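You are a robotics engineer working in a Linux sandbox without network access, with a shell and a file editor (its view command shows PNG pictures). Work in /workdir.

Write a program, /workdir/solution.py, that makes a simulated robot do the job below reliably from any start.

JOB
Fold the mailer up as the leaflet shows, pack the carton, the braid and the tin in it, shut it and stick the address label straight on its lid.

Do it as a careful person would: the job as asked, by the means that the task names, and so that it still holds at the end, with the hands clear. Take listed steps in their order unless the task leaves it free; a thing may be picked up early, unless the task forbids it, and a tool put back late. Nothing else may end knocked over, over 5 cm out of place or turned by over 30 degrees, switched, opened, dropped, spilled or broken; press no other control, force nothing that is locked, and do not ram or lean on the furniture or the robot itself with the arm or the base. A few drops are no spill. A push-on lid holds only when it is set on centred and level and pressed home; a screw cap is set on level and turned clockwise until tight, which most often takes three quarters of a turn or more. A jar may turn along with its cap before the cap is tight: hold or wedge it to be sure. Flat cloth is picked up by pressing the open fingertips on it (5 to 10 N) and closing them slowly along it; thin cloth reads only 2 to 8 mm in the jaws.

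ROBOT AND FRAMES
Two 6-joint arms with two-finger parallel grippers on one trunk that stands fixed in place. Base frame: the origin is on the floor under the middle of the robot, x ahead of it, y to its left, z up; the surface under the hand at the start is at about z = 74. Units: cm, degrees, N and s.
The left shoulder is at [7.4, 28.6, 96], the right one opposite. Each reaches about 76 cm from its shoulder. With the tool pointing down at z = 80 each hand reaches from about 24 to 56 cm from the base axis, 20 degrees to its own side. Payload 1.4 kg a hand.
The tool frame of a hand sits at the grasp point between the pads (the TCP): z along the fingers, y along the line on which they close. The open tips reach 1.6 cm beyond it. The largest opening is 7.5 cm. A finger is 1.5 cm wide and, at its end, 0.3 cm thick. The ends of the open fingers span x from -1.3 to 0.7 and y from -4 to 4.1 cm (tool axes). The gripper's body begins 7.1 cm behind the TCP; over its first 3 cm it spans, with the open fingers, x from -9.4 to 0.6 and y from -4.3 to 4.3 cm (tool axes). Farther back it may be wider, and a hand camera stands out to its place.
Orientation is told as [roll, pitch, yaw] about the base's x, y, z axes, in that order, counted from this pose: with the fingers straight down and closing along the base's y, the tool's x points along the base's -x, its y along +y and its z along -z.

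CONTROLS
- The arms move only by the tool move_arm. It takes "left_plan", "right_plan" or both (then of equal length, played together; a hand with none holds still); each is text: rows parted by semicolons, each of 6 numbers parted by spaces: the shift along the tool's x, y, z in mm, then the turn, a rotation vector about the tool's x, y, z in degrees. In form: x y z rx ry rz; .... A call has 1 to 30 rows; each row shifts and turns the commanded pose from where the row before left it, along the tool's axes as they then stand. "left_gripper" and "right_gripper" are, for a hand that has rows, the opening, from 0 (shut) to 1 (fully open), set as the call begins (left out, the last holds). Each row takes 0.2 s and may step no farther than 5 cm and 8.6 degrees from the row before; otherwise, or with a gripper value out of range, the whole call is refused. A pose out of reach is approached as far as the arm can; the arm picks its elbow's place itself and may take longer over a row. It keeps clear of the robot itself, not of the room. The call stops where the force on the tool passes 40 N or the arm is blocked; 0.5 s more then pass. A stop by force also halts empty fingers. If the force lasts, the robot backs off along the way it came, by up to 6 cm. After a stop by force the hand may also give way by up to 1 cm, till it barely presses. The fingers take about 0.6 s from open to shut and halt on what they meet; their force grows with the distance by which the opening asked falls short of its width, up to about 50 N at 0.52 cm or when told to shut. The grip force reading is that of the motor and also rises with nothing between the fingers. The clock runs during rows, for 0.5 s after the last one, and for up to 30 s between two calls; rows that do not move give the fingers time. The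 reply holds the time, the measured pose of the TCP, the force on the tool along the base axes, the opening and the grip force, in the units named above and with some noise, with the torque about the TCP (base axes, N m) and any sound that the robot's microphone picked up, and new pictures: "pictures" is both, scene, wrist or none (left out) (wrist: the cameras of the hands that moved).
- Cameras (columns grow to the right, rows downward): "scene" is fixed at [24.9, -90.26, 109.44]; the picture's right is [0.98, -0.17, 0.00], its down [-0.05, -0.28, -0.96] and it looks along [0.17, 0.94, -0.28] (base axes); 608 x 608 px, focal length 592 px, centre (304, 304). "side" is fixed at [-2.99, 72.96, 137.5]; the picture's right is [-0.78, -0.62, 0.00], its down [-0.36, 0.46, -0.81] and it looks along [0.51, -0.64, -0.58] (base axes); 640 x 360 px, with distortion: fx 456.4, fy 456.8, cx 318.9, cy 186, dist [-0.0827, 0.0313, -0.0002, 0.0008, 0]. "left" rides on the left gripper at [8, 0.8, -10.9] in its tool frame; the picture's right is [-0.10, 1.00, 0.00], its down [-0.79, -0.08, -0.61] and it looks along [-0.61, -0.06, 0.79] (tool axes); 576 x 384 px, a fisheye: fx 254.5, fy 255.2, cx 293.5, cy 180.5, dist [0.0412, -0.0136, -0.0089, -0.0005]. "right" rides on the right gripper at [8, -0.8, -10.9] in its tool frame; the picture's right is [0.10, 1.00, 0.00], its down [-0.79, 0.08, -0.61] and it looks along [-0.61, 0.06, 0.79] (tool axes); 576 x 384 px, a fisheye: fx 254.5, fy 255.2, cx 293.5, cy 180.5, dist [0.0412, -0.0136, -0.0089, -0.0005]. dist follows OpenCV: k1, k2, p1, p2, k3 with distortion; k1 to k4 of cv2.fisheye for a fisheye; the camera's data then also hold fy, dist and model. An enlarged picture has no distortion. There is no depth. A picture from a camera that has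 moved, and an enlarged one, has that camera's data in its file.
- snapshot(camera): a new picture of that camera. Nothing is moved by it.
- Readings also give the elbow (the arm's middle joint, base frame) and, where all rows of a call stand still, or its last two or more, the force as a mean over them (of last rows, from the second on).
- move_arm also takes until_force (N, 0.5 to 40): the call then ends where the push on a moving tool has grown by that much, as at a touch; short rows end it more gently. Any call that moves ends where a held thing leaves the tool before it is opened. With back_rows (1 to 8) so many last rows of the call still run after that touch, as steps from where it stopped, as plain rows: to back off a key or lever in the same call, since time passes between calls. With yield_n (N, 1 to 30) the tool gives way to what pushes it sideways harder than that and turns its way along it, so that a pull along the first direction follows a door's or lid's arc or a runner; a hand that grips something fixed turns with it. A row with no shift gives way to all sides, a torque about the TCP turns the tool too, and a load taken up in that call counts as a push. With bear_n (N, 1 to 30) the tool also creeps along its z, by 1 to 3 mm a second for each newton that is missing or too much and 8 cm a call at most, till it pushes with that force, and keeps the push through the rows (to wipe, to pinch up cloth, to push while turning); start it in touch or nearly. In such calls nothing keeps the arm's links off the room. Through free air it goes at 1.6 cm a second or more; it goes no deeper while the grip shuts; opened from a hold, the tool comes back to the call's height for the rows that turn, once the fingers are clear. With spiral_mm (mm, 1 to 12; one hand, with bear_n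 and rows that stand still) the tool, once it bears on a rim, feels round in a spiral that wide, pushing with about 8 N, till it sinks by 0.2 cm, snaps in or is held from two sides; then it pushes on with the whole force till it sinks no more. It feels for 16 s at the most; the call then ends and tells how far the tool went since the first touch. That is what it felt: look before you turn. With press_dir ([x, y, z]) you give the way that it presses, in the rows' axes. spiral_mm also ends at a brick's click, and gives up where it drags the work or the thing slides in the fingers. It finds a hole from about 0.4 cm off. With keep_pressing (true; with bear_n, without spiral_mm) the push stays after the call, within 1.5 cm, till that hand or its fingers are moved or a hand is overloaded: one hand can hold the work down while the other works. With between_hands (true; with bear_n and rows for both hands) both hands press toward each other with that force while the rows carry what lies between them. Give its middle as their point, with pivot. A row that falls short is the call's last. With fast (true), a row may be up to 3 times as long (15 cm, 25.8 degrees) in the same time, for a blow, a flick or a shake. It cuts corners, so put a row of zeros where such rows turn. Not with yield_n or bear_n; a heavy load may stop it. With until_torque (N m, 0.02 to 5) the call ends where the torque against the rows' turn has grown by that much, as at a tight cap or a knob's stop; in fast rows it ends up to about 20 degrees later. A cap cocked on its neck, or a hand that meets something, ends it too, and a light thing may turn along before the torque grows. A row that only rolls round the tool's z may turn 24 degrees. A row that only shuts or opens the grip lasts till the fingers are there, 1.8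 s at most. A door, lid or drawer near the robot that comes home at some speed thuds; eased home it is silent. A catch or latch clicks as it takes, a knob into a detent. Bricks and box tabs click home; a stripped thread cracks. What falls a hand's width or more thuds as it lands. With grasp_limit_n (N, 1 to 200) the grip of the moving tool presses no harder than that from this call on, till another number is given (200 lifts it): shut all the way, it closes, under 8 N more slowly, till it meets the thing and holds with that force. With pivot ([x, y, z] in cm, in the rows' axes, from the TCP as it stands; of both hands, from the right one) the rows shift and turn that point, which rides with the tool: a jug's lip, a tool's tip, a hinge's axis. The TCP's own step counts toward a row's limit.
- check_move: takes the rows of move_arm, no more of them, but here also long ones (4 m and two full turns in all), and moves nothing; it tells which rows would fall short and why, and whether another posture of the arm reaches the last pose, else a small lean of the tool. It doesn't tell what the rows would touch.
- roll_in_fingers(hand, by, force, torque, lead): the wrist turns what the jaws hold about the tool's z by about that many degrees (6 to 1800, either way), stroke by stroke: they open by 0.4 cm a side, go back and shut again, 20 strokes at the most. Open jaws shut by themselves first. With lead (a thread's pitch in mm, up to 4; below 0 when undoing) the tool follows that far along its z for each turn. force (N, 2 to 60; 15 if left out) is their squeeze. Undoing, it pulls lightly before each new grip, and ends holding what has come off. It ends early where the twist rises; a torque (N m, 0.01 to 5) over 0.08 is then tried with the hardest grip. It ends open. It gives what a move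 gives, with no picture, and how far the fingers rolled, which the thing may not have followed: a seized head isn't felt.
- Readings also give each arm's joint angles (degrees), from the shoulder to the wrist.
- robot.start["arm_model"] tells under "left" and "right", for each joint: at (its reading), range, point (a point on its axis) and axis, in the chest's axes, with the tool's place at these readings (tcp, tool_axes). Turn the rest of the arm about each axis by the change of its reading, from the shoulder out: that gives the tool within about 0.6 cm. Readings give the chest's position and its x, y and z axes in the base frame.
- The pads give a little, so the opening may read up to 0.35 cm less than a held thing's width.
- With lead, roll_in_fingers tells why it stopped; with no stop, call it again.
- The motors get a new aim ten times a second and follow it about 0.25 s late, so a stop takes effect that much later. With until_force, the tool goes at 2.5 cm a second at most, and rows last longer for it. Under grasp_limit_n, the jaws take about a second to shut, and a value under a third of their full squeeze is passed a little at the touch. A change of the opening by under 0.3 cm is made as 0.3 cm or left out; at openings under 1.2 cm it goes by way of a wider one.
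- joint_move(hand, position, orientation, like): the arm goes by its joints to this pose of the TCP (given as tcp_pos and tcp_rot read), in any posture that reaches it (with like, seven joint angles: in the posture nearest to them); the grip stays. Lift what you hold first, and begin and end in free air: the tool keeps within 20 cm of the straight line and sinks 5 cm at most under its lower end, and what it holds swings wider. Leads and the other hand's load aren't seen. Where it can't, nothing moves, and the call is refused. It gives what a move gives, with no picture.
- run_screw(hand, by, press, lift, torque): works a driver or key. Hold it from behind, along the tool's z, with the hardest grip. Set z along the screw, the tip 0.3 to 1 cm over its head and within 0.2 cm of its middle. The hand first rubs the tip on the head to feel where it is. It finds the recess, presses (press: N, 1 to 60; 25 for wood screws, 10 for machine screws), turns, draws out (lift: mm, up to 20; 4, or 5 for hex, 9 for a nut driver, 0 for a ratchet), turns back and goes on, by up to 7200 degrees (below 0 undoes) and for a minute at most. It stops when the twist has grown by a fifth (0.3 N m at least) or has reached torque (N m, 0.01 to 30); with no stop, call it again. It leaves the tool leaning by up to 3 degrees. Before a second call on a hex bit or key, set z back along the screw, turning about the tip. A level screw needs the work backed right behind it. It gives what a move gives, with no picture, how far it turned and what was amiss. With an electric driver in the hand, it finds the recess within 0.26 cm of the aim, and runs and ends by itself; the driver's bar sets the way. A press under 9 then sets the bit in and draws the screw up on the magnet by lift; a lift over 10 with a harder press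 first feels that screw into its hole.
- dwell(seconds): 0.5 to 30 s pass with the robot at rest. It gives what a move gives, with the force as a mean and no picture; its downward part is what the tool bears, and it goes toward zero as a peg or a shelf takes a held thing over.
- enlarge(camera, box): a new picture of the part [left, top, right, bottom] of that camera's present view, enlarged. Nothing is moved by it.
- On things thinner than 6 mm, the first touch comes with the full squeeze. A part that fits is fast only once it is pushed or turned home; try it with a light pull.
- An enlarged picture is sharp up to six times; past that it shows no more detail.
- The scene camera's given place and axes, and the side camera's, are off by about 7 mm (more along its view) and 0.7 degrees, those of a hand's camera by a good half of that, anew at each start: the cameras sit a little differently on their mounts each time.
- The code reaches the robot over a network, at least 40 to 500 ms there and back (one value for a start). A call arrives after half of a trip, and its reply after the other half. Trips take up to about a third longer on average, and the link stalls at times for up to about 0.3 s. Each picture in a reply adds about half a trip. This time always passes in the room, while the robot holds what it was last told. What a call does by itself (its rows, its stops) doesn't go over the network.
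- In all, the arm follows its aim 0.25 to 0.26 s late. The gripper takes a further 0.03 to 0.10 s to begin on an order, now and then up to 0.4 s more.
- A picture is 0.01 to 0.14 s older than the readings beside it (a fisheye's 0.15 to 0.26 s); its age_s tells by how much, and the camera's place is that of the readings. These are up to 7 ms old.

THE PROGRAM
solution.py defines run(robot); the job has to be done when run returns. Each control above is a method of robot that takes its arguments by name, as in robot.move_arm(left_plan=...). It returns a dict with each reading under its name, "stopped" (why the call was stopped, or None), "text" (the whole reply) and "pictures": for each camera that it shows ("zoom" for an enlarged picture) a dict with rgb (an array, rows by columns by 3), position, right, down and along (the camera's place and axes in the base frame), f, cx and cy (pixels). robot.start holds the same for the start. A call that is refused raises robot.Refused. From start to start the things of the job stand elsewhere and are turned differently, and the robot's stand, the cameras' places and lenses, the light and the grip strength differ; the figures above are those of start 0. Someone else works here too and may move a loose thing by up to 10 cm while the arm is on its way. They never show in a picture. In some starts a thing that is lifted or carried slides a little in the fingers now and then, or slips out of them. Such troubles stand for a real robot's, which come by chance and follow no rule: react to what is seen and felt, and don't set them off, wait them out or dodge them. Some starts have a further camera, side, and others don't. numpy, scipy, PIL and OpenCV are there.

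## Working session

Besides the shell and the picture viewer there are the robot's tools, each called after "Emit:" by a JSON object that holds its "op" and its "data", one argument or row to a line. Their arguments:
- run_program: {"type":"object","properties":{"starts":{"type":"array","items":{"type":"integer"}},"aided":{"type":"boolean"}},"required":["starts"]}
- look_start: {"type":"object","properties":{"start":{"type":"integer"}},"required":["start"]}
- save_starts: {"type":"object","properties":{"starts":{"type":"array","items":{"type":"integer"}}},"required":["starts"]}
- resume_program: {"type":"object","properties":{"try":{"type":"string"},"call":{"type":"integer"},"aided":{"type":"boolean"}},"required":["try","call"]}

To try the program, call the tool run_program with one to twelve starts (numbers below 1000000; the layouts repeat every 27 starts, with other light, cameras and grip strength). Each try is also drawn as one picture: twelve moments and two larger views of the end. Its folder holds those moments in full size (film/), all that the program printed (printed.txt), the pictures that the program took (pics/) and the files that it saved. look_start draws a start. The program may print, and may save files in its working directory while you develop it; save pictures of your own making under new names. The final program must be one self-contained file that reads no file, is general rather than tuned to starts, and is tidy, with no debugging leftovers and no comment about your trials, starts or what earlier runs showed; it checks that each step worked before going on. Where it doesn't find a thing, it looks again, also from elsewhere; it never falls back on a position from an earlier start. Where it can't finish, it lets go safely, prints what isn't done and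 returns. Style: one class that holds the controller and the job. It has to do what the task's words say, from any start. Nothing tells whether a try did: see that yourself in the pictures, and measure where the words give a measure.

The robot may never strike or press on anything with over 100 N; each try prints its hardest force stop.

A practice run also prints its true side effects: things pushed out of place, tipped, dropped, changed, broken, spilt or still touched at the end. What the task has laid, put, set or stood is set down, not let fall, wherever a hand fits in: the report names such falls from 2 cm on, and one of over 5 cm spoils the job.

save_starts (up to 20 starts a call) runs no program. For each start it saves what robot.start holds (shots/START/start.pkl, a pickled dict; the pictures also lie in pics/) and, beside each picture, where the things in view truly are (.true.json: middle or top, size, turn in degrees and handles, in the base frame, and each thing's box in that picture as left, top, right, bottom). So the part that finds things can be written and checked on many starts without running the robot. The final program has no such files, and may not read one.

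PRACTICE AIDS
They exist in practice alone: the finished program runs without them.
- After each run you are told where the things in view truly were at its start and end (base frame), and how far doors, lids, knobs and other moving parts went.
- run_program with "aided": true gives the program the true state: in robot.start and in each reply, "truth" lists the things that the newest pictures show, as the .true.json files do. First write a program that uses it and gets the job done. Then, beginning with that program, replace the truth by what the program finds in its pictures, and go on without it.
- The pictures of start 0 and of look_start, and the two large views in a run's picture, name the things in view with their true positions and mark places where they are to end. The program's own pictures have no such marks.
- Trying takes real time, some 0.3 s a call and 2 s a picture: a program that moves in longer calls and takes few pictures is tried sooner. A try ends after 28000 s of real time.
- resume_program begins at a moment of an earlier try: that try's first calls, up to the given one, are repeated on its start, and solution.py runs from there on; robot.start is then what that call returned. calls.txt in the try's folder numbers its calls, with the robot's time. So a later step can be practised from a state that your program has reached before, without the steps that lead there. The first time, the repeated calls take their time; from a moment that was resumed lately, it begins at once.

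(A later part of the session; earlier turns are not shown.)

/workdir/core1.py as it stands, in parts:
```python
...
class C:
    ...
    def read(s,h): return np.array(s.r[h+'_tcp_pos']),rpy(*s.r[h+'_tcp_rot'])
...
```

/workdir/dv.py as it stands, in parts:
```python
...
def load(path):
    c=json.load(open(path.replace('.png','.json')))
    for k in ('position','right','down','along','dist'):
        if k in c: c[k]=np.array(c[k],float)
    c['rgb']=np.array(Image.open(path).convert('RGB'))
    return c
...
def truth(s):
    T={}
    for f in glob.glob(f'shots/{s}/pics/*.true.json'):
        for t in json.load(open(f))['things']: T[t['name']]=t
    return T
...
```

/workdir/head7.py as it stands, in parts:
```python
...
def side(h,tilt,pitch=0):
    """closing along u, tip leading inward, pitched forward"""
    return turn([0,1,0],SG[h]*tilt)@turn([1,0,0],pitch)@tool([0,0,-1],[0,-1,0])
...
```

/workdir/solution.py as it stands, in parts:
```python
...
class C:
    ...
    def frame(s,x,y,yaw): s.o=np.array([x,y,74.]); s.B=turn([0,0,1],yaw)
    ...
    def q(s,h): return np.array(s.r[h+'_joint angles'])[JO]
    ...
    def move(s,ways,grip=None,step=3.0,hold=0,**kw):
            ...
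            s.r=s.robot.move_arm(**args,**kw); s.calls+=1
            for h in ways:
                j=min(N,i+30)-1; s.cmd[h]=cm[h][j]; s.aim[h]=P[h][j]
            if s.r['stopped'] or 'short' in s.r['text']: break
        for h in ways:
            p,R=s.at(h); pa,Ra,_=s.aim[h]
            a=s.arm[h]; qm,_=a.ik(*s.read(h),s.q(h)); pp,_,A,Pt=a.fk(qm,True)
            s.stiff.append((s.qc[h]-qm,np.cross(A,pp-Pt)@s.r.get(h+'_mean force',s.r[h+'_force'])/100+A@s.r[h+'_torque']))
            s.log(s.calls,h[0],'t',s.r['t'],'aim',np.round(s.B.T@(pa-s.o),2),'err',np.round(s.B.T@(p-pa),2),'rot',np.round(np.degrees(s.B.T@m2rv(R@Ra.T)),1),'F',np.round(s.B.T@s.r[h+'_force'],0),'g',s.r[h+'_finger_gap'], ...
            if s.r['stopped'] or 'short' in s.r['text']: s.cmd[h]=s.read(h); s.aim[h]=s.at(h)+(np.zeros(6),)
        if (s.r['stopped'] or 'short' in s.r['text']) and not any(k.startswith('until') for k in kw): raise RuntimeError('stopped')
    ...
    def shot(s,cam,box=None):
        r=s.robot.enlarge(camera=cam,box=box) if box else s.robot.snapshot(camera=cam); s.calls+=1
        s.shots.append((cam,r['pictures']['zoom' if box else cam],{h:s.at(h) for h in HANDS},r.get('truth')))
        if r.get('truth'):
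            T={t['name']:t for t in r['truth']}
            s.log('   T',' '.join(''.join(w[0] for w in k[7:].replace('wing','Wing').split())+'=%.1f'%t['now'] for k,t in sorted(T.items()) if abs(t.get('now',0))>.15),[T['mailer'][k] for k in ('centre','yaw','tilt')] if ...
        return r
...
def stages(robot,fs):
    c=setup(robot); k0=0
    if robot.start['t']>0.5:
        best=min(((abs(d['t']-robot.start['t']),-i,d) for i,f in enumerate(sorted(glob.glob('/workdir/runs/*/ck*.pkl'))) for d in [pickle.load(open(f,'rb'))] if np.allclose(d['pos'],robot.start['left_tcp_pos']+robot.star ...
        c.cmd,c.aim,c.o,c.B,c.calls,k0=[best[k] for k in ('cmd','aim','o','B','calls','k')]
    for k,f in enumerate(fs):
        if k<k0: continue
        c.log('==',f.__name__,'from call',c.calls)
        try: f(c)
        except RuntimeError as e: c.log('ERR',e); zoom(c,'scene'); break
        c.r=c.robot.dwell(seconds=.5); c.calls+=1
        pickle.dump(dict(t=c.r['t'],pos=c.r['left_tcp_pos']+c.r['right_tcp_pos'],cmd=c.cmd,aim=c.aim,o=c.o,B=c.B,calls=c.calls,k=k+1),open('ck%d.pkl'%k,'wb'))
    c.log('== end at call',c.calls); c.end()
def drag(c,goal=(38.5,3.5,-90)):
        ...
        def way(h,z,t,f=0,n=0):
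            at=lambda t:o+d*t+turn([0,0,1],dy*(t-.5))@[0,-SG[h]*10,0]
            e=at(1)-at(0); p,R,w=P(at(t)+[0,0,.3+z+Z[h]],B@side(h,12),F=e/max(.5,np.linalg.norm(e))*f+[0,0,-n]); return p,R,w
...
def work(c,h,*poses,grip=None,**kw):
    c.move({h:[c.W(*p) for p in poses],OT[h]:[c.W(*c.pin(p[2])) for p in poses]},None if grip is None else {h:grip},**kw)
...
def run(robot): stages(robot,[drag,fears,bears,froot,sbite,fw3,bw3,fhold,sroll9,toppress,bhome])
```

```bash
mkdir -p /workdir/src; cd /workdir/src; cat > 0_head.py <<'E'
"""Folds a roll-end mailer, packs three things in it, shuts it and labels it.

Units are cm, degrees and N. Most poses are given in the mailer's frame: u to the right along
its length, v toward the lid, z up from the table.
"""
import cv2
import numpy as np
from scipy import ndimage
from scipy.optimize import least_squares
from scipy.spatial.transform import Rotation

HANDS = ('left', 'right')
SIDE = {'left': -1, 'right': 1}
OTHER = {'left': 'right', 'right': 'left'}
U, V, Z = np.eye(3)
TABLE = 74.0
CARD = 0.3

# The arms: the joints that move, their stiffness (N m/rad), and what is expected of their
# errors (six joint offsets, the camera mount's shift and turn, the sag of four joints).
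JOINTS = [0, 1, 3, 4, 5, 6]
STIFFNESS = np.array([200, 250, 200, 18, 14, 12.])
USUAL_ERRORS = np.r_[np.zeros(12), .05, .18, .38, .45]
ERROR_SPREAD = np.r_[[1.3] * 6, [.35] * 6, .02, .04, .1, .1]
OPENING = 7.5
TIP = 1.6
# Edges of an open finger as its camera sees them: two ends, the way out, points along it.
FINGER_EDGES = [((-1.01, 3.75, 1), (-3.2, 3.75, -2.2), (0, -1, 0), 10),
                ((.7, 4, 1.2), (.7, 4.375, -.9), (0, 1, 0), 7),
                ((.7, 4.648, -1.8), (.7, 5.77, -4.5), (0, 1, 0), 7),
                ((.7, 3.85, 1.33), (.7, 3.95, 1.33), (0, 0, 1), 3)]

# The mailer's creases and its height when folded.
WALL, EAR, OUTER, LID, WING, TUCK = 5.15, 9.0, 9.33, 12.41, 8.19, 22.33
HEIGHT = 7.46


def cutting_pattern():
    """Each panel's parent, a point on its crease, the crease's axis and its outline when flat."""
    def whole(half):
        return half + [(-u, v) for u, v in half[::-1]]

    ear = [(9, 5.45), (13.4, 5.45), (13.65, 5.7), (13.65, 10.7), (11, 12.15), (9, 12.2)]
    panels = {
        'base': (None, (0, 0), U, whole([(9.33, -5.15), (9.33, 5.15)])),
        'front': ('base', (0, -WALL), -U, whole([(9, -5.15), (9, -12.4), (1.1, -12.4), (.95, -11.85),
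                                                 (.4, -11.42)])),
        'back': ('base', (0, WALL), U, whole([(9, 5.15), (9, 12.41)])),
        'lid': ('back', (0, LID), U, whole([(8.19, 12.41), (8.19, 22.33)])),
        'tuck': ('lid', (0, TUCK), U, whole([(7.7, 22.33), (7.7, 27), (7.45, 28), (6.7, 28.75), (5.7, 29)]))}
    for hand, g in SIDE.items():
        for name, parent, crease, outline in (
                ('front ear', 'front', EAR, [(u, -v) for u, v in ear]),
                ('back ear', 'back', EAR, ear),
                ('outer', 'base', OUTER, [(9.33, -5.3), (16.64, -5.3), (16.64, 5.3), (9.33, 5.3)]),
                ('top', f'{hand} outer', 16.64, [(16.64, -4.9), (17.3, -4.9), (17.3, 4.9), (16.64, 4.9)]),
                ('inner', f'{hand} top', 17.3, [(17.3, -4.9), (24.3, -4.65), (24.3, -.9), (24.6, -.8),
                                                (24.6, .8), (24.3, .9), (24.3, 4.65), (17.3, 4.9)]),
                ('wing', 'lid', WING, [(8.19, 12.6), (9.6, 12.85), (11, 13.5), (12.7, 14.9), (14.45, 16.8),
                                       (14.45, 19.5), (8.19, 21.5)])):
            panels[f'{hand} {name}'] = (parent, (g * crease, 0), -g * V, [(g * u, v) for u, v in outline])
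    return panels


PANELS = cutting_pattern()


# ---------------------------------------------------------------- geometry

def unit(a):
    a = np.asarray(a, float)
    return a / np.linalg.norm(a, axis=-1, keepdims=True)


def spin(vector):
    """The rotation matrix of a rotation vector in degrees."""
    return cv2.Rodrigues(np.radians(np.asarray(vector, float)))[0]


def spin_of(matrix):
    return Rotation.from_matrix(matrix).as_rotvec(degrees=True)


def cos(angle):
    return np.cos(np.radians(angle))


def sin(angle):
    return np.sin(np.radians(angle))


def frame_of(place):
    """Origin and axes of a frame that lies on the table at (x, y, yaw)."""
    return np.array([place[0], place[1], TABLE]), spin(Z * place[2])


def pose(point, axes, part=(0, 0, TIP), push=(0, 0, 0)):
    """The TCP's place, axes and wrench that put a part of the tool at a point, pushing there."""
    arm = axes @ np.asarray(part, float)
    return np.asarray(point, float) - arm, axes, np.r_[push, np.cross(arm, push)]


def across(hand, tilt=0, pitch=0):
    """Tool axes with the jaws closing along u, the wrist leaning to its own side and to the robot."""
    return spin(V * SIDE[hand] * tilt) @ spin(U * pitch) @ np.array([[0, -1, 0], [-1, 0, 0], [0, 0, -1.]])


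def along(hand, tilt=0, pitch=0):
    """The same with the jaws closing along v and the camera on the hand's own side."""
    g = SIDE[hand]
    return spin(U * pitch) @ spin(V * g * tilt) @ np.diag([g, -g, -1.])


def panel_frames(angles):
    """Rotation and shift of every panel from where it lies flat, given the creases' angles."""
    frames = {None: (np.eye(3), Z * CARD / 2)}
    for name, (parent, crease, axis, _) in PANELS.items():
        fold, crease = spin(axis * angles.get(name, 0)), np.r_[crease, 0]
        turn, shift = frames[parent]
        frames[name] = turn @ fold, shift + turn @ (crease - fold @ crease)
    return frames


def rim(outline, step=.5):
    """Points round an outline, each with a second one ahead of it and a third outside it."""
    corners = np.c_[outline, np.zeros(len(outline))]
    sense = np.sign(np.cross(corners, np.roll(corners, -1, 0))[:, 2].sum())
    points = []
    for a, b in zip(corners, np.roll(corners, -1, 0)):
        count, ahead = max(1, int(np.linalg.norm(b - a) / step)), unit(b - a) * .05
        for p in a + np.outer((np.arange(count) + .5) / count, b - a):
            points.append((p, p + ahead, p + sense * np.cross(ahead, Z)))
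    return np.array(points)


RIMS = {name: rim(panel[3]) for name, panel in PANELS.items()}


def mailer_rims(place, angles):
    origin, axes = frame_of(place)
    frames = panel_frames(angles)
    return {name: (points @ frames[name][0].T + frames[name][1]) @ axes.T + origin
            for name, points in RIMS.items()}


# ---------------------------------------------------------------- pictures

def project(view, points):
    x, y, z = np.moveaxis((points - view['position']) @ view['axes'].T, -1, 0)
    if view.get('model') == 'fisheye':
        radius = np.hypot(x, y) + 1e-9
        angle = np.arctan2(radius, z)
        scale = angle * np.polyval(np.r_[view['dist'][::-1], 1], np.minimum(angle, 1.4) ** 2) / radius
    else:
        scale = 1 / np.maximum(z, 1e-3)
    return np.stack([x * scale * view['f'] + view['cx'], y * scale * view.get('fy', view['f']) + view['cy']], -1)


def sample(image, pixels, outside=np.nan):
    flat = np.clip(pixels, -9, 9999).astype(np.float32).reshape(pixels.shape[0], -1, 2)
    values = cv2.remap(image, flat[..., 0], flat[..., 1], cv2.INTER_LINEAR, borderValue=[outside] * 3)
    return values.reshape(pixels.shape[:-1] + image.shape[2:])


def make_view(picture):
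    """A picture with its camera's axes as a matrix, its brightness and its likeness to brown card."""
    rgb = cv2.GaussianBlur(picture['rgb'].astype(np.float32), (0, 0), .7)
    return dict(picture, rgb=rgb, position=np.array(picture['position'], float),
                axes=np.array([picture[k] for k in ('right', 'down', 'along')], float),
                light=rgb.mean(-1), brown=(rgb[..., 0] - rgb[..., 2]) / (rgb.sum(-1) + 60))


def nudged(view, change):
    """The view with its camera shifted and turned."""
    return dict(view, position=view['position'] + change[:3], axes=view['axes'] @ spin(change[3:6]).T)


def cover(view, rims):
    """The pixels that the panels cover."""
    mask = np.zeros(view['light'].shape, np.uint8)
    for points in rims.values():
        outline = np.round(np.clip(project(view, points[:, 0]), -2000, 2000) * 8).astype(np.int32)
        cv2.fillPoly(mask, [outline], 1, cv2.LINE_8, 3)
    return mask.astype(np.float32)


def edge_pixels(view, points):
    """Where rim points fall in a picture, and the way out of the rim there."""
    pixel, ahead, out = np.moveaxis(project(view, points), 1, 0)
    normal = unit(ahead - pixel + 1e-9)[:, ::-1] * [1, -1]
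    return pixel, normal * np.sign(((out - pixel) * normal).sum(1))[:, None]


def against_table(view, rims):
    """Tells for all rim points whether they show against the background rather than against card."""
    pixel, normal = edge_pixels(view, np.concatenate(list(rims.values())))
    beyond = pixel[:, None] + np.array([2.5, 4, 6])[:, None] * normal[:, None]
    return sample(cover(view, rims), beyond, 1).max(1) < .3


def find_edges(view, field, points, reach, least):
    """Looks across each rim point for the steepest drop of a field, where nothing dark hides it."""
    pixel, normal = edge_pixels(view, points)
    steps = np.arange(-reach - 4, reach + 4.01, .5)
    line = pixel[:, None] + steps[:, None] * normal[:, None]
    values, light = sample(field, line), sample(view['light'], line)
    drop = np.nan_to_num(ndimage.correlate1d(values, np.r_[np.ones(4), 0, -np.ones(4)] / 4, axis=1))
    drop[:, 8:-8] *= light[:, 16:] > .5 * light[:, :-16]
    best = 8 + np.argmax((drop * (1 - .3 * (steps / (reach + 1)) ** 2))[:, 8:-8], 1)
    a, b, c = (drop[np.arange(len(best)), best + k] for k in (-1, 0, 1))
    distance = steps[best] + .5 * np.clip(.5 * (a - c) / (a - 2 * b + c - 1e-9), -1, 1)
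    return pixel + distance[:, None] * normal, normal, b > least


def fit_edges(model, fields, spread, reaches, least, wanted=None):
    """Fits the numbers x so that the rims of model(x), a list of (view, rim points), lie on edges.

    Returns x, how well it is known (its information matrix) and which rim points met an edge.
    """
    spread = np.asarray(spread, float)
    x = np.zeros(len(spread))
    for reach in reaches:
        found = [find_edges(view, field, points, reach, least) for (view, points), field in zip(model(x), fields)]
        pixel, normal, seen = (np.concatenate(part) for part in zip(*found))
        if wanted:
            seen &= wanted(x)

        def misfit(x):
            now = np.concatenate([project(view, points[:, 0]) for view, points in model(x)])
            return ((now - pixel) * normal).sum(1)[seen]

        scatter = max(.5, reach / 5)
        slope = np.array([(misfit(x + e) - misfit(x)) * 1e3 for e in np.eye(len(x)) / 1e3]).T
        for _ in range(4):
            off = misfit(x)
            weighted = slope.T / (scatter ** 2 + off ** 2)
            known = weighted @ slope + np.diag(spread ** -2)
            x = x - np.linalg.solve(known, weighted @ off + x / spread ** 2)
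    seen[seen] = np.abs(misfit(x)) < 1.3
    return x, known, seen


def camera_from_blank(view, place, reaches=(30, 30, 20, 12, 8, 4, 3)):
    """Corrects a view's camera so that it shows the flat blank at the given place."""
    rims = mailer_rims(place, {})
    points = np.concatenate(list(rims.values())) + Z * CARD / 2
    change, known, seen = fit_edges(lambda x: [(nudged(view, x), points)], [view['brown']], [1] * 3 + [3.5] * 3,
                                    reaches, .05, lambda x: against_table(nudged(view, x), rims))
    view = nudged(view, change)
    return view, known, seen.sum(), seen.sum() / max(1, (against_table(view, rims) & clear(view, points)).sum())


def clear(view, points):
    """Which rim points lie in the picture, away from the dark hands and other dark things."""
    light = sample(cv2.erode(view['light'], np.ones((7, 7))), project(view, points[:, :1]), 0)[:, 0]
    return light > .4 * np.percentile(view['light'], 85)


def top_view(view, field, origin, shape, step, height=0):
    """A field as seen from straight above; rows go along the base's x, columns along its y."""
    x, y = np.indices(shape) * step
    return sample(field, project(view, np.stack([x + origin[0], y + origin[1], 0 * x + TABLE + height], -1)))


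def blank_seen_at(view):
    """The place (x, y, yaw) at which the flat blank best matches one picture."""
    origin, shape = (-10, -70), (110, 141)
    brown, light = (top_view(view, view[k], origin, shape, 1) for k in ('brown', 'light'))
    bright = light > .4 * np.percentile(view['light'], 85)
    middle = brown[25:75, 35:105][bright[25:75, 35:105]]
    grey, card = np.percentile(middle, [15, 90])
    evidence = np.where(bright, np.clip((brown - grey) / (card - grey) * 2 - 1, -1, 1), 0).astype(np.float32)
    best = -np.inf, None
    for yaw in range(-180, 180, 3):
        shadow = np.zeros((69, 69), np.uint8)
        for panel in PANELS.values():
            outline = np.array(panel[3]) @ spin(Z * yaw)[:2, :2].T + 34
            cv2.fillPoly(shadow, [np.round(outline[:, ::-1] * 8).astype(np.int32)], 1, cv2.LINE_8, 3)
        template = 2 * shadow.astype(np.float32) - cv2.dilate(shadow, np.ones((7, 7)))
        _, score, _, (column, row) = cv2.minMaxLoc(cv2.matchTemplate(evidence, template, cv2.TM_CCORR))
        if score > best[0]:
            best = score, np.array([origin[0] + row + 34, origin[1] + column + 34, yaw], float)
    return best[1]


def mount_from_fingers(view):
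    """How far a hand camera sits from its given place, from the outline of the open fingers."""
    points = []
    for a, b, out, count in FINGER_EDGES:
        for p in np.linspace(a, b, count):
            finger = np.array([p, p + .05 * unit(np.subtract(b, a)), p + .05 * np.array(out)])
            points += [finger, finger * [1, -1, 1]]
    tcp, axes = view['tool']
    view = dict(view, position=axes.T @ (view['position'] - tcp), axes=view['axes'] @ axes)
    change, known, seen = fit_edges(lambda x: [(nudged(view, x), np.array(points))], [-view['light']], [.35] * 6,
                                    (14, 10, 5, 3, 2.5), 12)
    return change, known, seen.mean()
E
cd /workdir; cat > t.py <<'E'
from dv import truth,montage
import pickle,time
exec(open('src/0_head.py').read())
np.set_printoptions(precision=2,suppress=True,linewidth=200)
def rpy(a): return Rotation.from_euler('xyz',a,degrees=True).as_matrix()@np.diag([-1.,1,-1])
st,recs=pickle.load(open('runs/006_start7/recs.pkl','rb')); M={h:[] for h in HANDS}; t=time.time()
for h,m,r in recs[::2]:
    v=make_view(r['pictures'][h]); m=m if h+'_tcp_pos' in m else r; v['tool']=np.array(m[h+'_tcp_pos']),rpy(m[h+'_tcp_rot'])
    pl=blank_seen_at(v); w,k,n,fr=camera_from_blank(v,pl); x,kk,f=mount_from_fingers(v); M[h].append(x)
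    print(h,pl,n,round(fr,2),np.sqrt(np.diag(np.linalg.inv(k))),x,round(f,2))
for h in HANDS: print(np.median(M[h],0),np.std(M[h],0))
print(time.time()-t)
E
python3 t.py
```

```text
Traceback (most recent call last):
  File "/workdir/t.py", line 8, in <module>
    v=make_view(r['pictures'][h]); m=m if h+'_tcp_pos' in m else r; v['tool']=np.array(m[h+'_tcp_pos']),rpy(m[h+'_tcp_rot'])
                                          ^^^^^^^^^^^^^^^^^
TypeError: argument of type 'NoneType' is not iterable
```

```bash
cd /workdir; sed -i "s/m=m if h+'_tcp_pos' in m else r/m=m or r/" t.py; python3 t.py
```

```text
Traceback (most recent call last):
  File "/workdir/t.py", line 8, in <module>
    v=make_view(r['pictures'][h]); m=m or r; v['tool']=np.array(m[h+'_tcp_pos']),rpy(m[h+'_tcp_rot'])
                                                                ~^^^^^^^^^^^^^^
KeyError: 'scene_tcp_pos'
```

```bash
cd /workdir; sed -i "s/for h,m,r in recs\[::2\]:/for h,m,r in [x for x in recs if x[0] in HANDS][::3]:/" t.py; python3 t.py
```

```text
left [ 33.   0. -81.] 281 1.06 [0.03 0.02 0.03 0.05 0.04 0.03] [ 0.24  0.27 -0.02 -0.25  0.27 -0.05] 0.63
left [ 33.   0. -84.] 181 0.98 [0.14 0.1  0.16 0.2  0.2  0.1 ] [ 0.2   0.24  0.08 -0.42  0.13  0.11] 1.0
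left [ 34.  -1. -81.] 255 1.04 [0.03 0.04 0.04 0.06 0.06 0.04] [ 0.23  0.25  0.07 -0.4   0.12  0.07] 0.98
left [ 34.  -1. -81.] 254 1.02 [0.04 0.06 0.06 0.08 0.06 0.05] [ 0.21  0.18  0.04 -0.46  0.11  0.07] 0.98
left [ 34.  -2. -81.] 272 0.99 [0.03 0.02 0.03 0.05 0.04 0.04] [ 0.21  0.26  0.09 -0.42  0.17  0.1 ] 0.89
left [ 34.  -1. -81.] 231 1.04 [0.02 0.04 0.03 0.05 0.05 0.05] [ 0.2   0.17  0.1  -0.45 -0.01  0.06] 1.0
left [ 33.   0. -84.] 282 1.01 [0.04 0.04 0.06 0.07 0.06 0.04] [ 0.21  0.25  0.05 -0.44  0.14  0.11] 0.98
left [ 34.  -1. -84.] 221 1.01 [0.08 0.04 0.05 0.08 0.07 0.07] [ 0.25  0.22  0.08 -0.4   0.1   0.04] 0.94
right [ 32.   2. -84.] 181 0.98 [0.08 0.05 0.03 0.07 0.11 0.1 ] [-0.41  0.2  -0.    0.04  0.14  0.06] 0.74
right [ 32.   2. -87.] 208 1.03 [0.1  0.06 0.04 0.1  0.12 0.09] [-0.42  0.21 -0.02 -0.02  0.07  0.07] 0.87
right [ 32.   1. -84.] 230 1.02 [0.04 0.07 0.04 0.08 0.08 0.05] [-0.34  0.22  0.02 -0.04  0.05  0.01] 0.94
right [ 33.   1. -84.] 234 0.99 [0.04 0.05 0.05 0.07 0.08 0.04] [-0.36  0.26 -0.   -0.05  0.07  0.06] 1.0
right [ 33.   2. -84.] 205 0.98 [0.03 0.05 0.03 0.08 0.06 0.03] [-0.33  0.29  0.03 -0.08  0.05  0.15] 1.0
right [ 33.   3. -87.] 248 0.97 [0.05 0.05 0.05 0.07 0.06 0.06] [-0.32  0.25  0.04 -0.09 -0.05  0.12] 1.0
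right [ 33.   2. -87.] 258 1.11 [0.03 0.03 0.05 0.05 0.06 0.04] [-0.41  0.18 -0.01 -0.04  0.17  0.08] 1.0
right [ 32.   1. -87.] 207 0.99 [0.05 0.07 0.06 0.07 0.07 0.09] [-0.37  0.19  0.03 -0.05  0.14  0.09] 0.98
[ 0.21  0.24  0.07 -0.42  0.12  0.07] [0.02 0.03 0.04 0.06 0.07 0.05]
[-0.36  0.22  0.01 -0.05  0.07  0.07] [0.04 0.03 0.02 0.04 0.06 0.04]
5.214143514633179
```

```bash
cd /workdir/src; cat > 1_core.py <<'E'


class Trouble(Exception):
    """A step did not work."""


class MailerJob:
    """Controls the two arms and does the job."""

    def __init__(self, robot):
        self.robot, self.reply = robot, robot.start
        chest = np.array(robot.start['chest position'])
        self.arms = {}
        for hand in HANDS:
            model = robot.start['arm_model'][hand]
            self.arms[hand] = {
                'at': np.array(model['at'])[JOINTS], 'range': np.array(model['range'])[JOINTS],
                'points': np.array(model['point'])[JOINTS] + chest, 'axes': unit(np.array(model['axis'])[JOINTS]),
                'tcp': np.array(model['tcp']) + chest,
                'tool': Rotation.from_matrix(np.array(model['tool_axes']).T).as_matrix()}
        self.errors = {hand: USUAL_ERRORS.copy() for hand in HANDS}
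        self.command = {hand: self.reading(hand) for hand in HANDS}
        self.aim = {hand: self.where(hand) for hand in HANDS}
        self.sightings, self.mounts = [], []
        self.place = np.array([0, 0, -90.])
        self.angles = {}
        self.clicks = 0

    # ------------------------------------------------------------ arms

    def forward(self, hand, joints):
        """The tool's pose, and the joints' axes and places, at these joint angles."""
        arm, turn, shift, axes, points = self.arms[hand], np.eye(3), np.zeros(3), [], []
        for axis, point, angle in zip(arm['axes'], arm['points'], joints - arm['at']):
            axes.append(turn @ axis)
            points.append(turn @ point + shift)
            turn = turn @ spin(axis * angle)
            shift = points[-1] - turn @ point
        return turn @ arm['tcp'] + shift, turn @ arm['tool'], np.array(axes), np.array(points)

    def inverse(self, hand, tcp, tool, joints=None, margin=1):
        """Joint angles for a pose, and by how much they miss it."""
        arm = self.arms[hand]
        joints = np.array([0, 20, 80, 80, 90, 0.]) if joints is None else joints
        for _ in range(60):
            now, now_tool, axes, points = self.forward(hand, joints)
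            miss = np.r_[tcp - now, 20 * np.radians(spin_of(tool @ now_tool.T))]
            if np.linalg.norm(miss) < .005:
                break
            slope = np.r_[np.cross(axes, now - points).T, 20 * axes.T]
            step = np.degrees(np.linalg.solve(slope.T @ slope + .5 * np.eye(6), slope.T @ miss))
            step *= min(1, 20 / np.abs(step).max())
            joints = np.clip(joints + step, arm['range'][:, 0] + margin, arm['range'][:, 1] - margin)
        return joints, np.linalg.norm(miss)

    def weight_on(self, hand, joints):
        """The torques (N m) that the arm's own weight puts on its joints."""
        tcp, tool, axes, points = self.forward(hand, joints)
        masses = np.array([0, 1.2, 1, .4, .4, .7])
        centres = np.array([points[0], points[1:3].mean(0), points[2:4].mean(0), points[4], points[4],
                            tcp - 12 * tool[:, 2]])
        return np.array([axes[i] @ np.cross(masses[i:] @ (centres[i:] - points[i]), -.098 * Z) for i in range(6)])

    @staticmethod
    def deflection(errors, torques):
        """How far the joints truly stand from their readings under these torques."""
        return errors[:6] + np.r_[0, errors[12:], 0] * torques

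    def reading(self, hand, reply=None):
        reply = reply or self.reply
        turn = Rotation.from_euler('xyz', reply[f'{hand}_tcp_rot'], degrees=True).as_matrix()
        return np.array(reply[f'{hand}_tcp_pos']), turn * [-1, 1, -1]

    def joints(self, hand):
        return self.inverse(hand, *self.reading(hand), np.array(self.reply[f'{hand}_joint angles'])[JOINTS], 0)[0]

    def where(self, hand):
        """The tool's true pose in the base frame."""
        joints = self.joints(hand)
        joints = joints + self.deflection(self.errors[hand], self.weight_on(hand, joints))
        return self.forward(hand, joints)[:2] + (np.zeros(6),)

    def to_base(self, target, place=None):
        origin, axes = frame_of(self.place if place is None else place)
        return origin + axes @ target[0], axes @ target[1], (target[2].reshape(2, 3) @ axes.T).ravel()

    def to_mailer(self, target):
        origin, axes = frame_of(self.place)
        return axes.T @ (target[0] - origin), axes.T @ target[1], (target[2].reshape(2, 3) @ axes).ravel()

    def reaches(self, hand, targets, place=None):
        """Whether the arm reaches these poses with its joints well inside their ranges."""
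        joints = None
        for target in targets:
            joints, miss = self.inverse(hand, *self.to_base(target, place)[:2], joints, 6)
            if miss > .1:
                return False
        return True

    def least_pitch(self, hand, targets_at, pitches, place=None):
        """The first of the pitches at which the arm reaches all of targets_at(pitch)."""
        for pitch in pitches:
            if self.reaches(hand, targets_at(pitch), place):
                return pitch
        raise Trouble(f'the {hand} hand cannot reach its work')

    def command_for(self, hand, target, joints):
        """The pose to ask for so that the soft arm gets to the target and pushes as it says."""
        tcp, tool, wrench = target
        joints, miss = self.inverse(hand, tcp, tool, joints)
        if miss > .5:
            raise Trouble(f'a pose is out of the {hand} hand\'s reach')
        _, _, axes, points = self.forward(hand, joints)
        push = (np.cross(axes, tcp - points) @ wrench[:3] + axes @ wrench[3:]) / 100
        sag = self.deflection(self.errors[hand], self.weight_on(hand, joints) - push)
        return self.forward(hand, joints - sag + np.degrees(push / STIFFNESS))[:2], joints

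    def drive(self, ways, grip=None, step=3.0, hold=0, **options):
        """Moves the hands through poses of the base frame, in rows no longer than step."""
        rows = {hand: [] for hand in ways}
        last = {hand: self.aim[hand] for hand in ways}
        for k in range(max(map(len, ways.values()))):
            goal = {hand: way[min(k, len(way) - 1)] for hand, way in ways.items()}
            change = {hand: (goal[hand][0] - a[0], spin_of(a[1].T @ goal[hand][1]), goal[hand][2] - a[2])
                      for hand, a in last.items()}
            count = max(int(np.ceil(max(np.linalg.norm(shift) / step, np.linalg.norm(turn) / min(7.5, 4 * step),
                                        np.linalg.norm(push[:3]) / 3, .5) - 1e-6))
                        for shift, turn, push in change.values())
            for hand, (shift, turn, push) in change.items():
                a = last[hand]
                rows[hand] += [(a[0] + shift * t, a[1] @ spin(turn * t), a[2] + push * t)
                               for t in np.arange(1, count + 1) / count]
            last = goal
        commands = {hand: [] for hand in ways}
        for hand in ways:
            rows[hand] += rows[hand][-1:] * hold
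            joints = self.joints(hand)
            for row in rows[hand]:
                command, joints = self.command_for(hand, row, joints)
                commands[hand].append(command)
        grips = {f'{hand}_gripper': gap / OPENING for hand, gap in (grip or {}).items()}
        for first in range(0, len(rows[hand]), 30):
            plans = {}
            for hand in ways:
                plan = []
                for row, (tcp, tool) in zip(rows[hand][first:first + 30], commands[hand][first:]):
                    before, axes = self.command[hand]
                    plan.append(' '.join(f'{x:.3f}' for x in [*(tcp - before) @ axes * 10, *spin_of(axes.T @ tool)]))
                    self.command[hand], self.aim[hand] = (tcp, tool), row
                plans[f'{hand}_plan'] = ';'.join(plan)
            self.listen(self.robot.move_arm(**plans, **grips, **options))
            grips = {}
            if self.reply['stopped'] or 'short' in self.reply['text']:
                for hand in ways:
                    self.command[hand], self.aim[hand] = self.reading(hand), self.where(hand)
                raise Trouble(f'a move was cut short: {self.reply["stopped"] or "out of reach"}')

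    def listen(self, reply):
        self.reply = reply
        self.clicks += str(reply.get('heard', '')).count('click')

    def move(self, ways, grip=None, **options):
        """Moves the hands through poses of the mailer's frame."""
        self.drive({hand: [self.to_base(target) for target in way] for hand, way in ways.items()}, grip, **options)

    def go(self, hand, *way, grip=None, **options):
        self.move({hand: way}, None if grip is None else {hand: grip}, **options)

    def settle(self, *hands):
        """In free air, draws the remembered command toward the reading, so that no offset builds up."""
        for hand in hands:
            (tcp, tool), (now, now_tool) = self.command[hand], self.reading(hand)
            self.command[hand] = tcp + .3 * (now - tcp), tool @ spin(.3 * spin_of(tool.T @ now_tool))

    # ------------------------------------------------------------ cameras

    def raw_view(self, hand):
        self.listen(self.robot.snapshot(camera=hand))
        joints = self.joints(hand)
        return dict(make_view(self.reply['pictures'][hand]), hand=hand, tool=self.reading(hand), joints=joints,
                    torques=self.weight_on(hand, joints))

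    def corrected(self, view, errors=None):
        """The view with its camera where it truly was."""
        errors = self.errors[view['hand']] if errors is None else errors
        tcp, tool = self.forward(view['hand'], view['joints'] + self.deflection(errors, view['torques']))[:2]
        read, read_tool = view['tool']
        return dict(view, position=tcp + tool @ ((view['position'] - read) @ read_tool + errors[6:9]),
                    axes=view['axes'] @ read_tool @ spin(errors[9:12]).T @ tool.T)

    def view(self, hand):
        return self.corrected(self.raw_view(hand))

    def calibrate(self, sightings):
        """Fits the arms' errors and the blank's places to groups of pictures of the flat blank."""
        def misfit(x):
            errors = dict(zip(HANDS, x[:32].reshape(2, 16)))
            parts = [(errors[hand] - USUAL_ERRORS) / ERROR_SPREAD for hand in HANDS]
            parts += [weight @ (errors[hand][6:12] - mount) for hand, mount, weight in self.mounts]
            for group, place in zip(sightings, x[32:].reshape(-1, 3)):
                origin, axes = frame_of(place)
                for raw, position, camera, weight in group['views']:
                    view = self.corrected(raw, errors[raw['hand']])
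                    parts.append(weight @ np.r_[(view['position'] - origin) @ axes - position,
                                                spin_of((view['axes'] @ axes).T @ camera)])
            return np.concatenate(parts)

        first = np.concatenate([self.errors[hand] for hand in HANDS] + [group['place'] for group in sightings])
        fit = least_squares(misfit, first, max_nfev=6)
        newest = fit.fun[-6 * len(sightings[-1]['views']):]
        return fit.x, np.sqrt(np.mean(newest ** 2))

    def survey(self, stations):
        """Looks at the flat blank from several stations, which calibrates the arms and finds the blank."""
        for _ in range(3):
            group, views = {'views': []}, []
            for station in stations:
                self.drive({hand: [station[hand]] for hand in HANDS}, {hand: OPENING for hand in HANDS}, step=4)
                self.settle(*HANDS)
                for hand in HANDS:
                    raw = self.raw_view(hand)
                    mount, known, share = mount_from_fingers(raw)
                    if share > .7:
                        spread = np.linalg.inv(known) + np.diag([.06] * 3 + [.1] * 3) ** 2
                        self.mounts.append((hand, mount, np.linalg.cholesky(np.linalg.inv(spread)).T))
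                    view = self.corrected(raw)
                    place = blank_seen_at(view)
                    view, known, count, share = camera_from_blank(view, place)
                    if count < 80 or share < .75:
                        continue
                    origin, axes = frame_of(place)
                    both = np.kron(np.eye(2), axes)
                    spread = 2 * both.T @ np.linalg.inv(known) @ both + np.diag([.07] * 3 + [.12] * 3) ** 2
                    numbers = {key: raw[key] for key in ('hand', 'tool', 'joints', 'torques', 'position', 'axes')}
                    group['views'].append((numbers, (view['position'] - origin) @ axes, view['axes'] @ axes,
                                           np.linalg.cholesky(np.linalg.inv(spread)).T))
                    group['place'] = place
                    views.append(raw)
            if {view['hand'] for view in views} != set(HANDS):
                continue
            x, misfit = self.calibrate(self.sightings + [group])
            if misfit < 2.5:
                self.errors, self.place = dict(zip(HANDS, x[:32].reshape(2, 16))), x[-3:]
                self.sightings.append(dict(group, place=self.place))
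                self.aim = {hand: self.where(hand) for hand in HANDS}
                return [self.corrected(view) for view in views]
        raise Trouble('the flat mailer was not found')
E
cat > 2_drag.py <<'E'

    # ------------------------------------------------------------ placing the blank

    def look_around(self):
        """Brings the hands over the table and takes the first pictures."""
        def station(x, y, z, axes):
            return {hand: self.to_base(pose((SIDE[hand] * y, x, z), axes(hand)), (0, 0, -90)) for hand in HANDS}

        stations = [station(30, 13, 25, across),
                    station(36, 20, 20, lambda hand: along(hand, 0, 10)),
                    station(33, 24, 21, lambda hand: across(hand, 0, -8))]
        ways = {}
        for hand in HANDS:
            now, goal = self.joints(hand), self.inverse(hand, *stations[0][hand][:2])[0]
            ways[hand] = [self.forward(hand, now + (goal - now) * t)[:2] + (np.zeros(6),) for t in (.25, .5, .75)]
        self.drive(ways, step=4)
        self.overview = self.survey(stations)
E
cat > 9_tail.py <<'E'
E
cat > ../devh.py <<'E'


# ======== dev harness
import pickle, glob, time, traceback
np.set_printoptions(precision=2, suppress=True, linewidth=200)
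class Spy:
    def __init__(s, robot): s.r = robot; s.calls = 0; s.start = robot.start; s.Refused = robot.Refused; s.f = open('log.txt', 'w'); s.truth = {}
    def log(s, *a): print(*a, file=s.f, flush=True)
    def __getattr__(s, k):
        def call(**kw):
            r = getattr(s.r, k)(**kw); s.calls += 1
            if k in ('snapshot', 'enlarge') and r.get('truth'):
                T = {t['name']: t for t in r['truth']}; s.truth.update(T)
                s.log('   T', s.calls, ' '.join(''.join(w[0] for w in k[7:].replace('wing', 'Wing').split()) + '=%.0f' % t['now'] for k, t in sorted(T.items()) if abs(t.get('now', 0)) > .5), [T['mailer'][k] for k in ('centre', 'yaw', 'tilt')] if 'mailer' in T else '')
            return r
        return call
class Dev(MailerJob):
    def log(self, *a): self.robot.log(*a)
    def drive(self, ways, *a, **k):
        try: super().drive(ways, *a, **k)
        finally:
            for h in ways:
                p, R, _ = self.to_mailer(self.where(h)); pa, Ra, _ = self.to_mailer(ways[h][-1]); r = self.reply
                self.log(self.robot.calls, h[0], 't', r['t'], 'aim', pa + 1.6 * Ra[:, 2], 'err', p - pa, 'rot', np.round(spin_of(R @ Ra.T), 1), 'F', np.round(np.array(r[h + '_force']) @ frame_of(self.place)[1]), 'g', r[h + '_finger_gap'], (r['stopped'] or '')[:60], r.get('heard', ''),
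                         *[l[:4] + l[50:130] for l in r['text'].split('\n') if 'short' in l])
    def calibrate(self, s):
        x, m = super().calibrate(s); self.log('== cal', len(s[-1]['views']), round(m, 2), x[:16], x[16:32], x[32:]); return x, m
    def view(self, hand):
        v = super().view(hand); self.keep(v); return v
    def keep(self, v):
        self.robot.kept = self.robot.__dict__.get('kept', []) + [dict({k: x for k, x in v.items() if k not in ('light', 'brown', 'rgb')}, rgb=self.reply['pictures'][v['hand']]['rgb'], place=self.place.copy(), angles=dict(self.angles), truth=self.reply.get('truth'), call=self.robot.calls)]
    def zoom(self, pt=(0, 0, 5), half=16, cam='scene'):
        c = self.scene; o, B = frame_of(self.place); q = np.array([c['right'], c['down'], c['along']]) @ (o + B @ pt - c['position'])
        x, y = q[:2] / q[2] * c['f'] + [c['cx'], c['cy']]; w = half * c['f'] / q[2]; x = np.clip(x, w, 608 - w); y = np.clip(y, w, 608 - w)
        self.robot.enlarge(camera=cam, box=[int(x - w), int(y - w), int(x + w), int(y + w)])
    def peek(self, hand='left'): self.robot.snapshot(camera=hand)
def stages(robot, names):
    t0 = time.time(); spy = Spy(robot); k0 = 0
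    if robot.start['t'] > .5:
        files = sorted(glob.glob('/workdir/runs/*/ck_*.pkl'))[::-1]
        key = '_%.1f_%.0f.pkl' % (robot.start['t'], 0)
        cand = [(abs(float(f.split('_')[-2]) - robot.start['t']), i, f) for i, f in enumerate(files)]
        for _, _, f in sorted(cand):
            d = pickle.load(open(f, 'rb'))
            if np.allclose(d['pos'], robot.start['left_tcp_pos'] + robot.start['right_tcp_pos'], atol=.3): break
        job = Dev.__new__(Dev); job.__dict__.update(d['state']); job.robot, job.reply = spy, robot.start; spy.calls, k0 = d['calls'], d['k']
    else:
        job = Dev(spy); job.scene = {k: v for k, v in robot.start['pictures']['scene'].items() if k != 'rgb'}
    try:
        for k, name in enumerate(names):
            if k < k0: continue
            spy.log('==', name, 'from call', spy.calls, 'real %.0f' % (time.time() - t0))
            exec(name if '(' in name else 'job.' + name + '()', dict(globals(), job=job))
            job.reply = spy.dwell(seconds=.5)
            state = {k: v for k, v in job.__dict__.items() if k not in ('robot', 'reply')}
            if 'overview' in state: state['overview'] = [{k: (x.astype(np.uint8) if k == 'rgb' else x) for k, x in v.items() if k not in ('light', 'brown')} for v in state['overview']] if k == 0 else []
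            pickle.dump(dict(pos=job.reply['left_tcp_pos'] + job.reply['right_tcp_pos'], state=state, calls=spy.calls, k=k + 1), open('ck_%d_%.1f_0.pkl' % (k, job.reply['t']), 'wb'))
    except Exception as e:
        spy.log('ERR', repr(e), *[f'{f.name}:{f.lineno}' for f in traceback.extract_tb(e.__traceback__)[2:]]); job.zoom(half=22)
    spy.log('== end at call', spy.calls, 'real %.0f' % (time.time() - t0)); pickle.dump(spy.__dict__.get('kept', []), open('kept.pkl', 'wb'))
E
cd ..; cat > b.sh <<'E'
#!/bin/bash
# ./b.sh "stage; stage(args)"  -> dev solution.py
cd /workdir; cat src/[0-8]_*.py devh.py > solution.py
python3 - "$1" >> solution.py <<'P'
import sys
print('def run(robot): stages(robot,%r)'%[('job.'+s.strip() if '(' in s else s.strip()) for s in sys.argv[1].split(';')])
P
python3 -c "import solution"
E
cat > lg.sh <<'E'
#!/bin/bash
# ./lg.sh [pattern] [n last runs]: log (T lines, stage marks, and matching lines)
for d in $(ls -d /workdir/runs/* | tail -${2:-1}); do [ ${2:-1} -gt 1 ] && echo "#### $d"
cat $d/log.txt | sed -e 's/  */ /g; s/\[ /[/g; s/ \]/]/g; s/\. / /g; s/\.\]/]/g' -e 's/ t [0-9.]* / /' -e 's/ rot \[[^]]*\]//' | awk -v p="${1:-NONE}" '/^ T/{if(!nt){t=$0; sub(/^ T [0-9]* /,"",t); if(t!=lt){if(prev!="")print prev; print}; lt=t}; prev=""; next} /^==|ERR|stop|short|click/||$0~p{print; prev=""; next} {prev=$0}' nt=$NT | cut -c1-260; done
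E
./b.sh "look_around"
```

```text
(no output)
```

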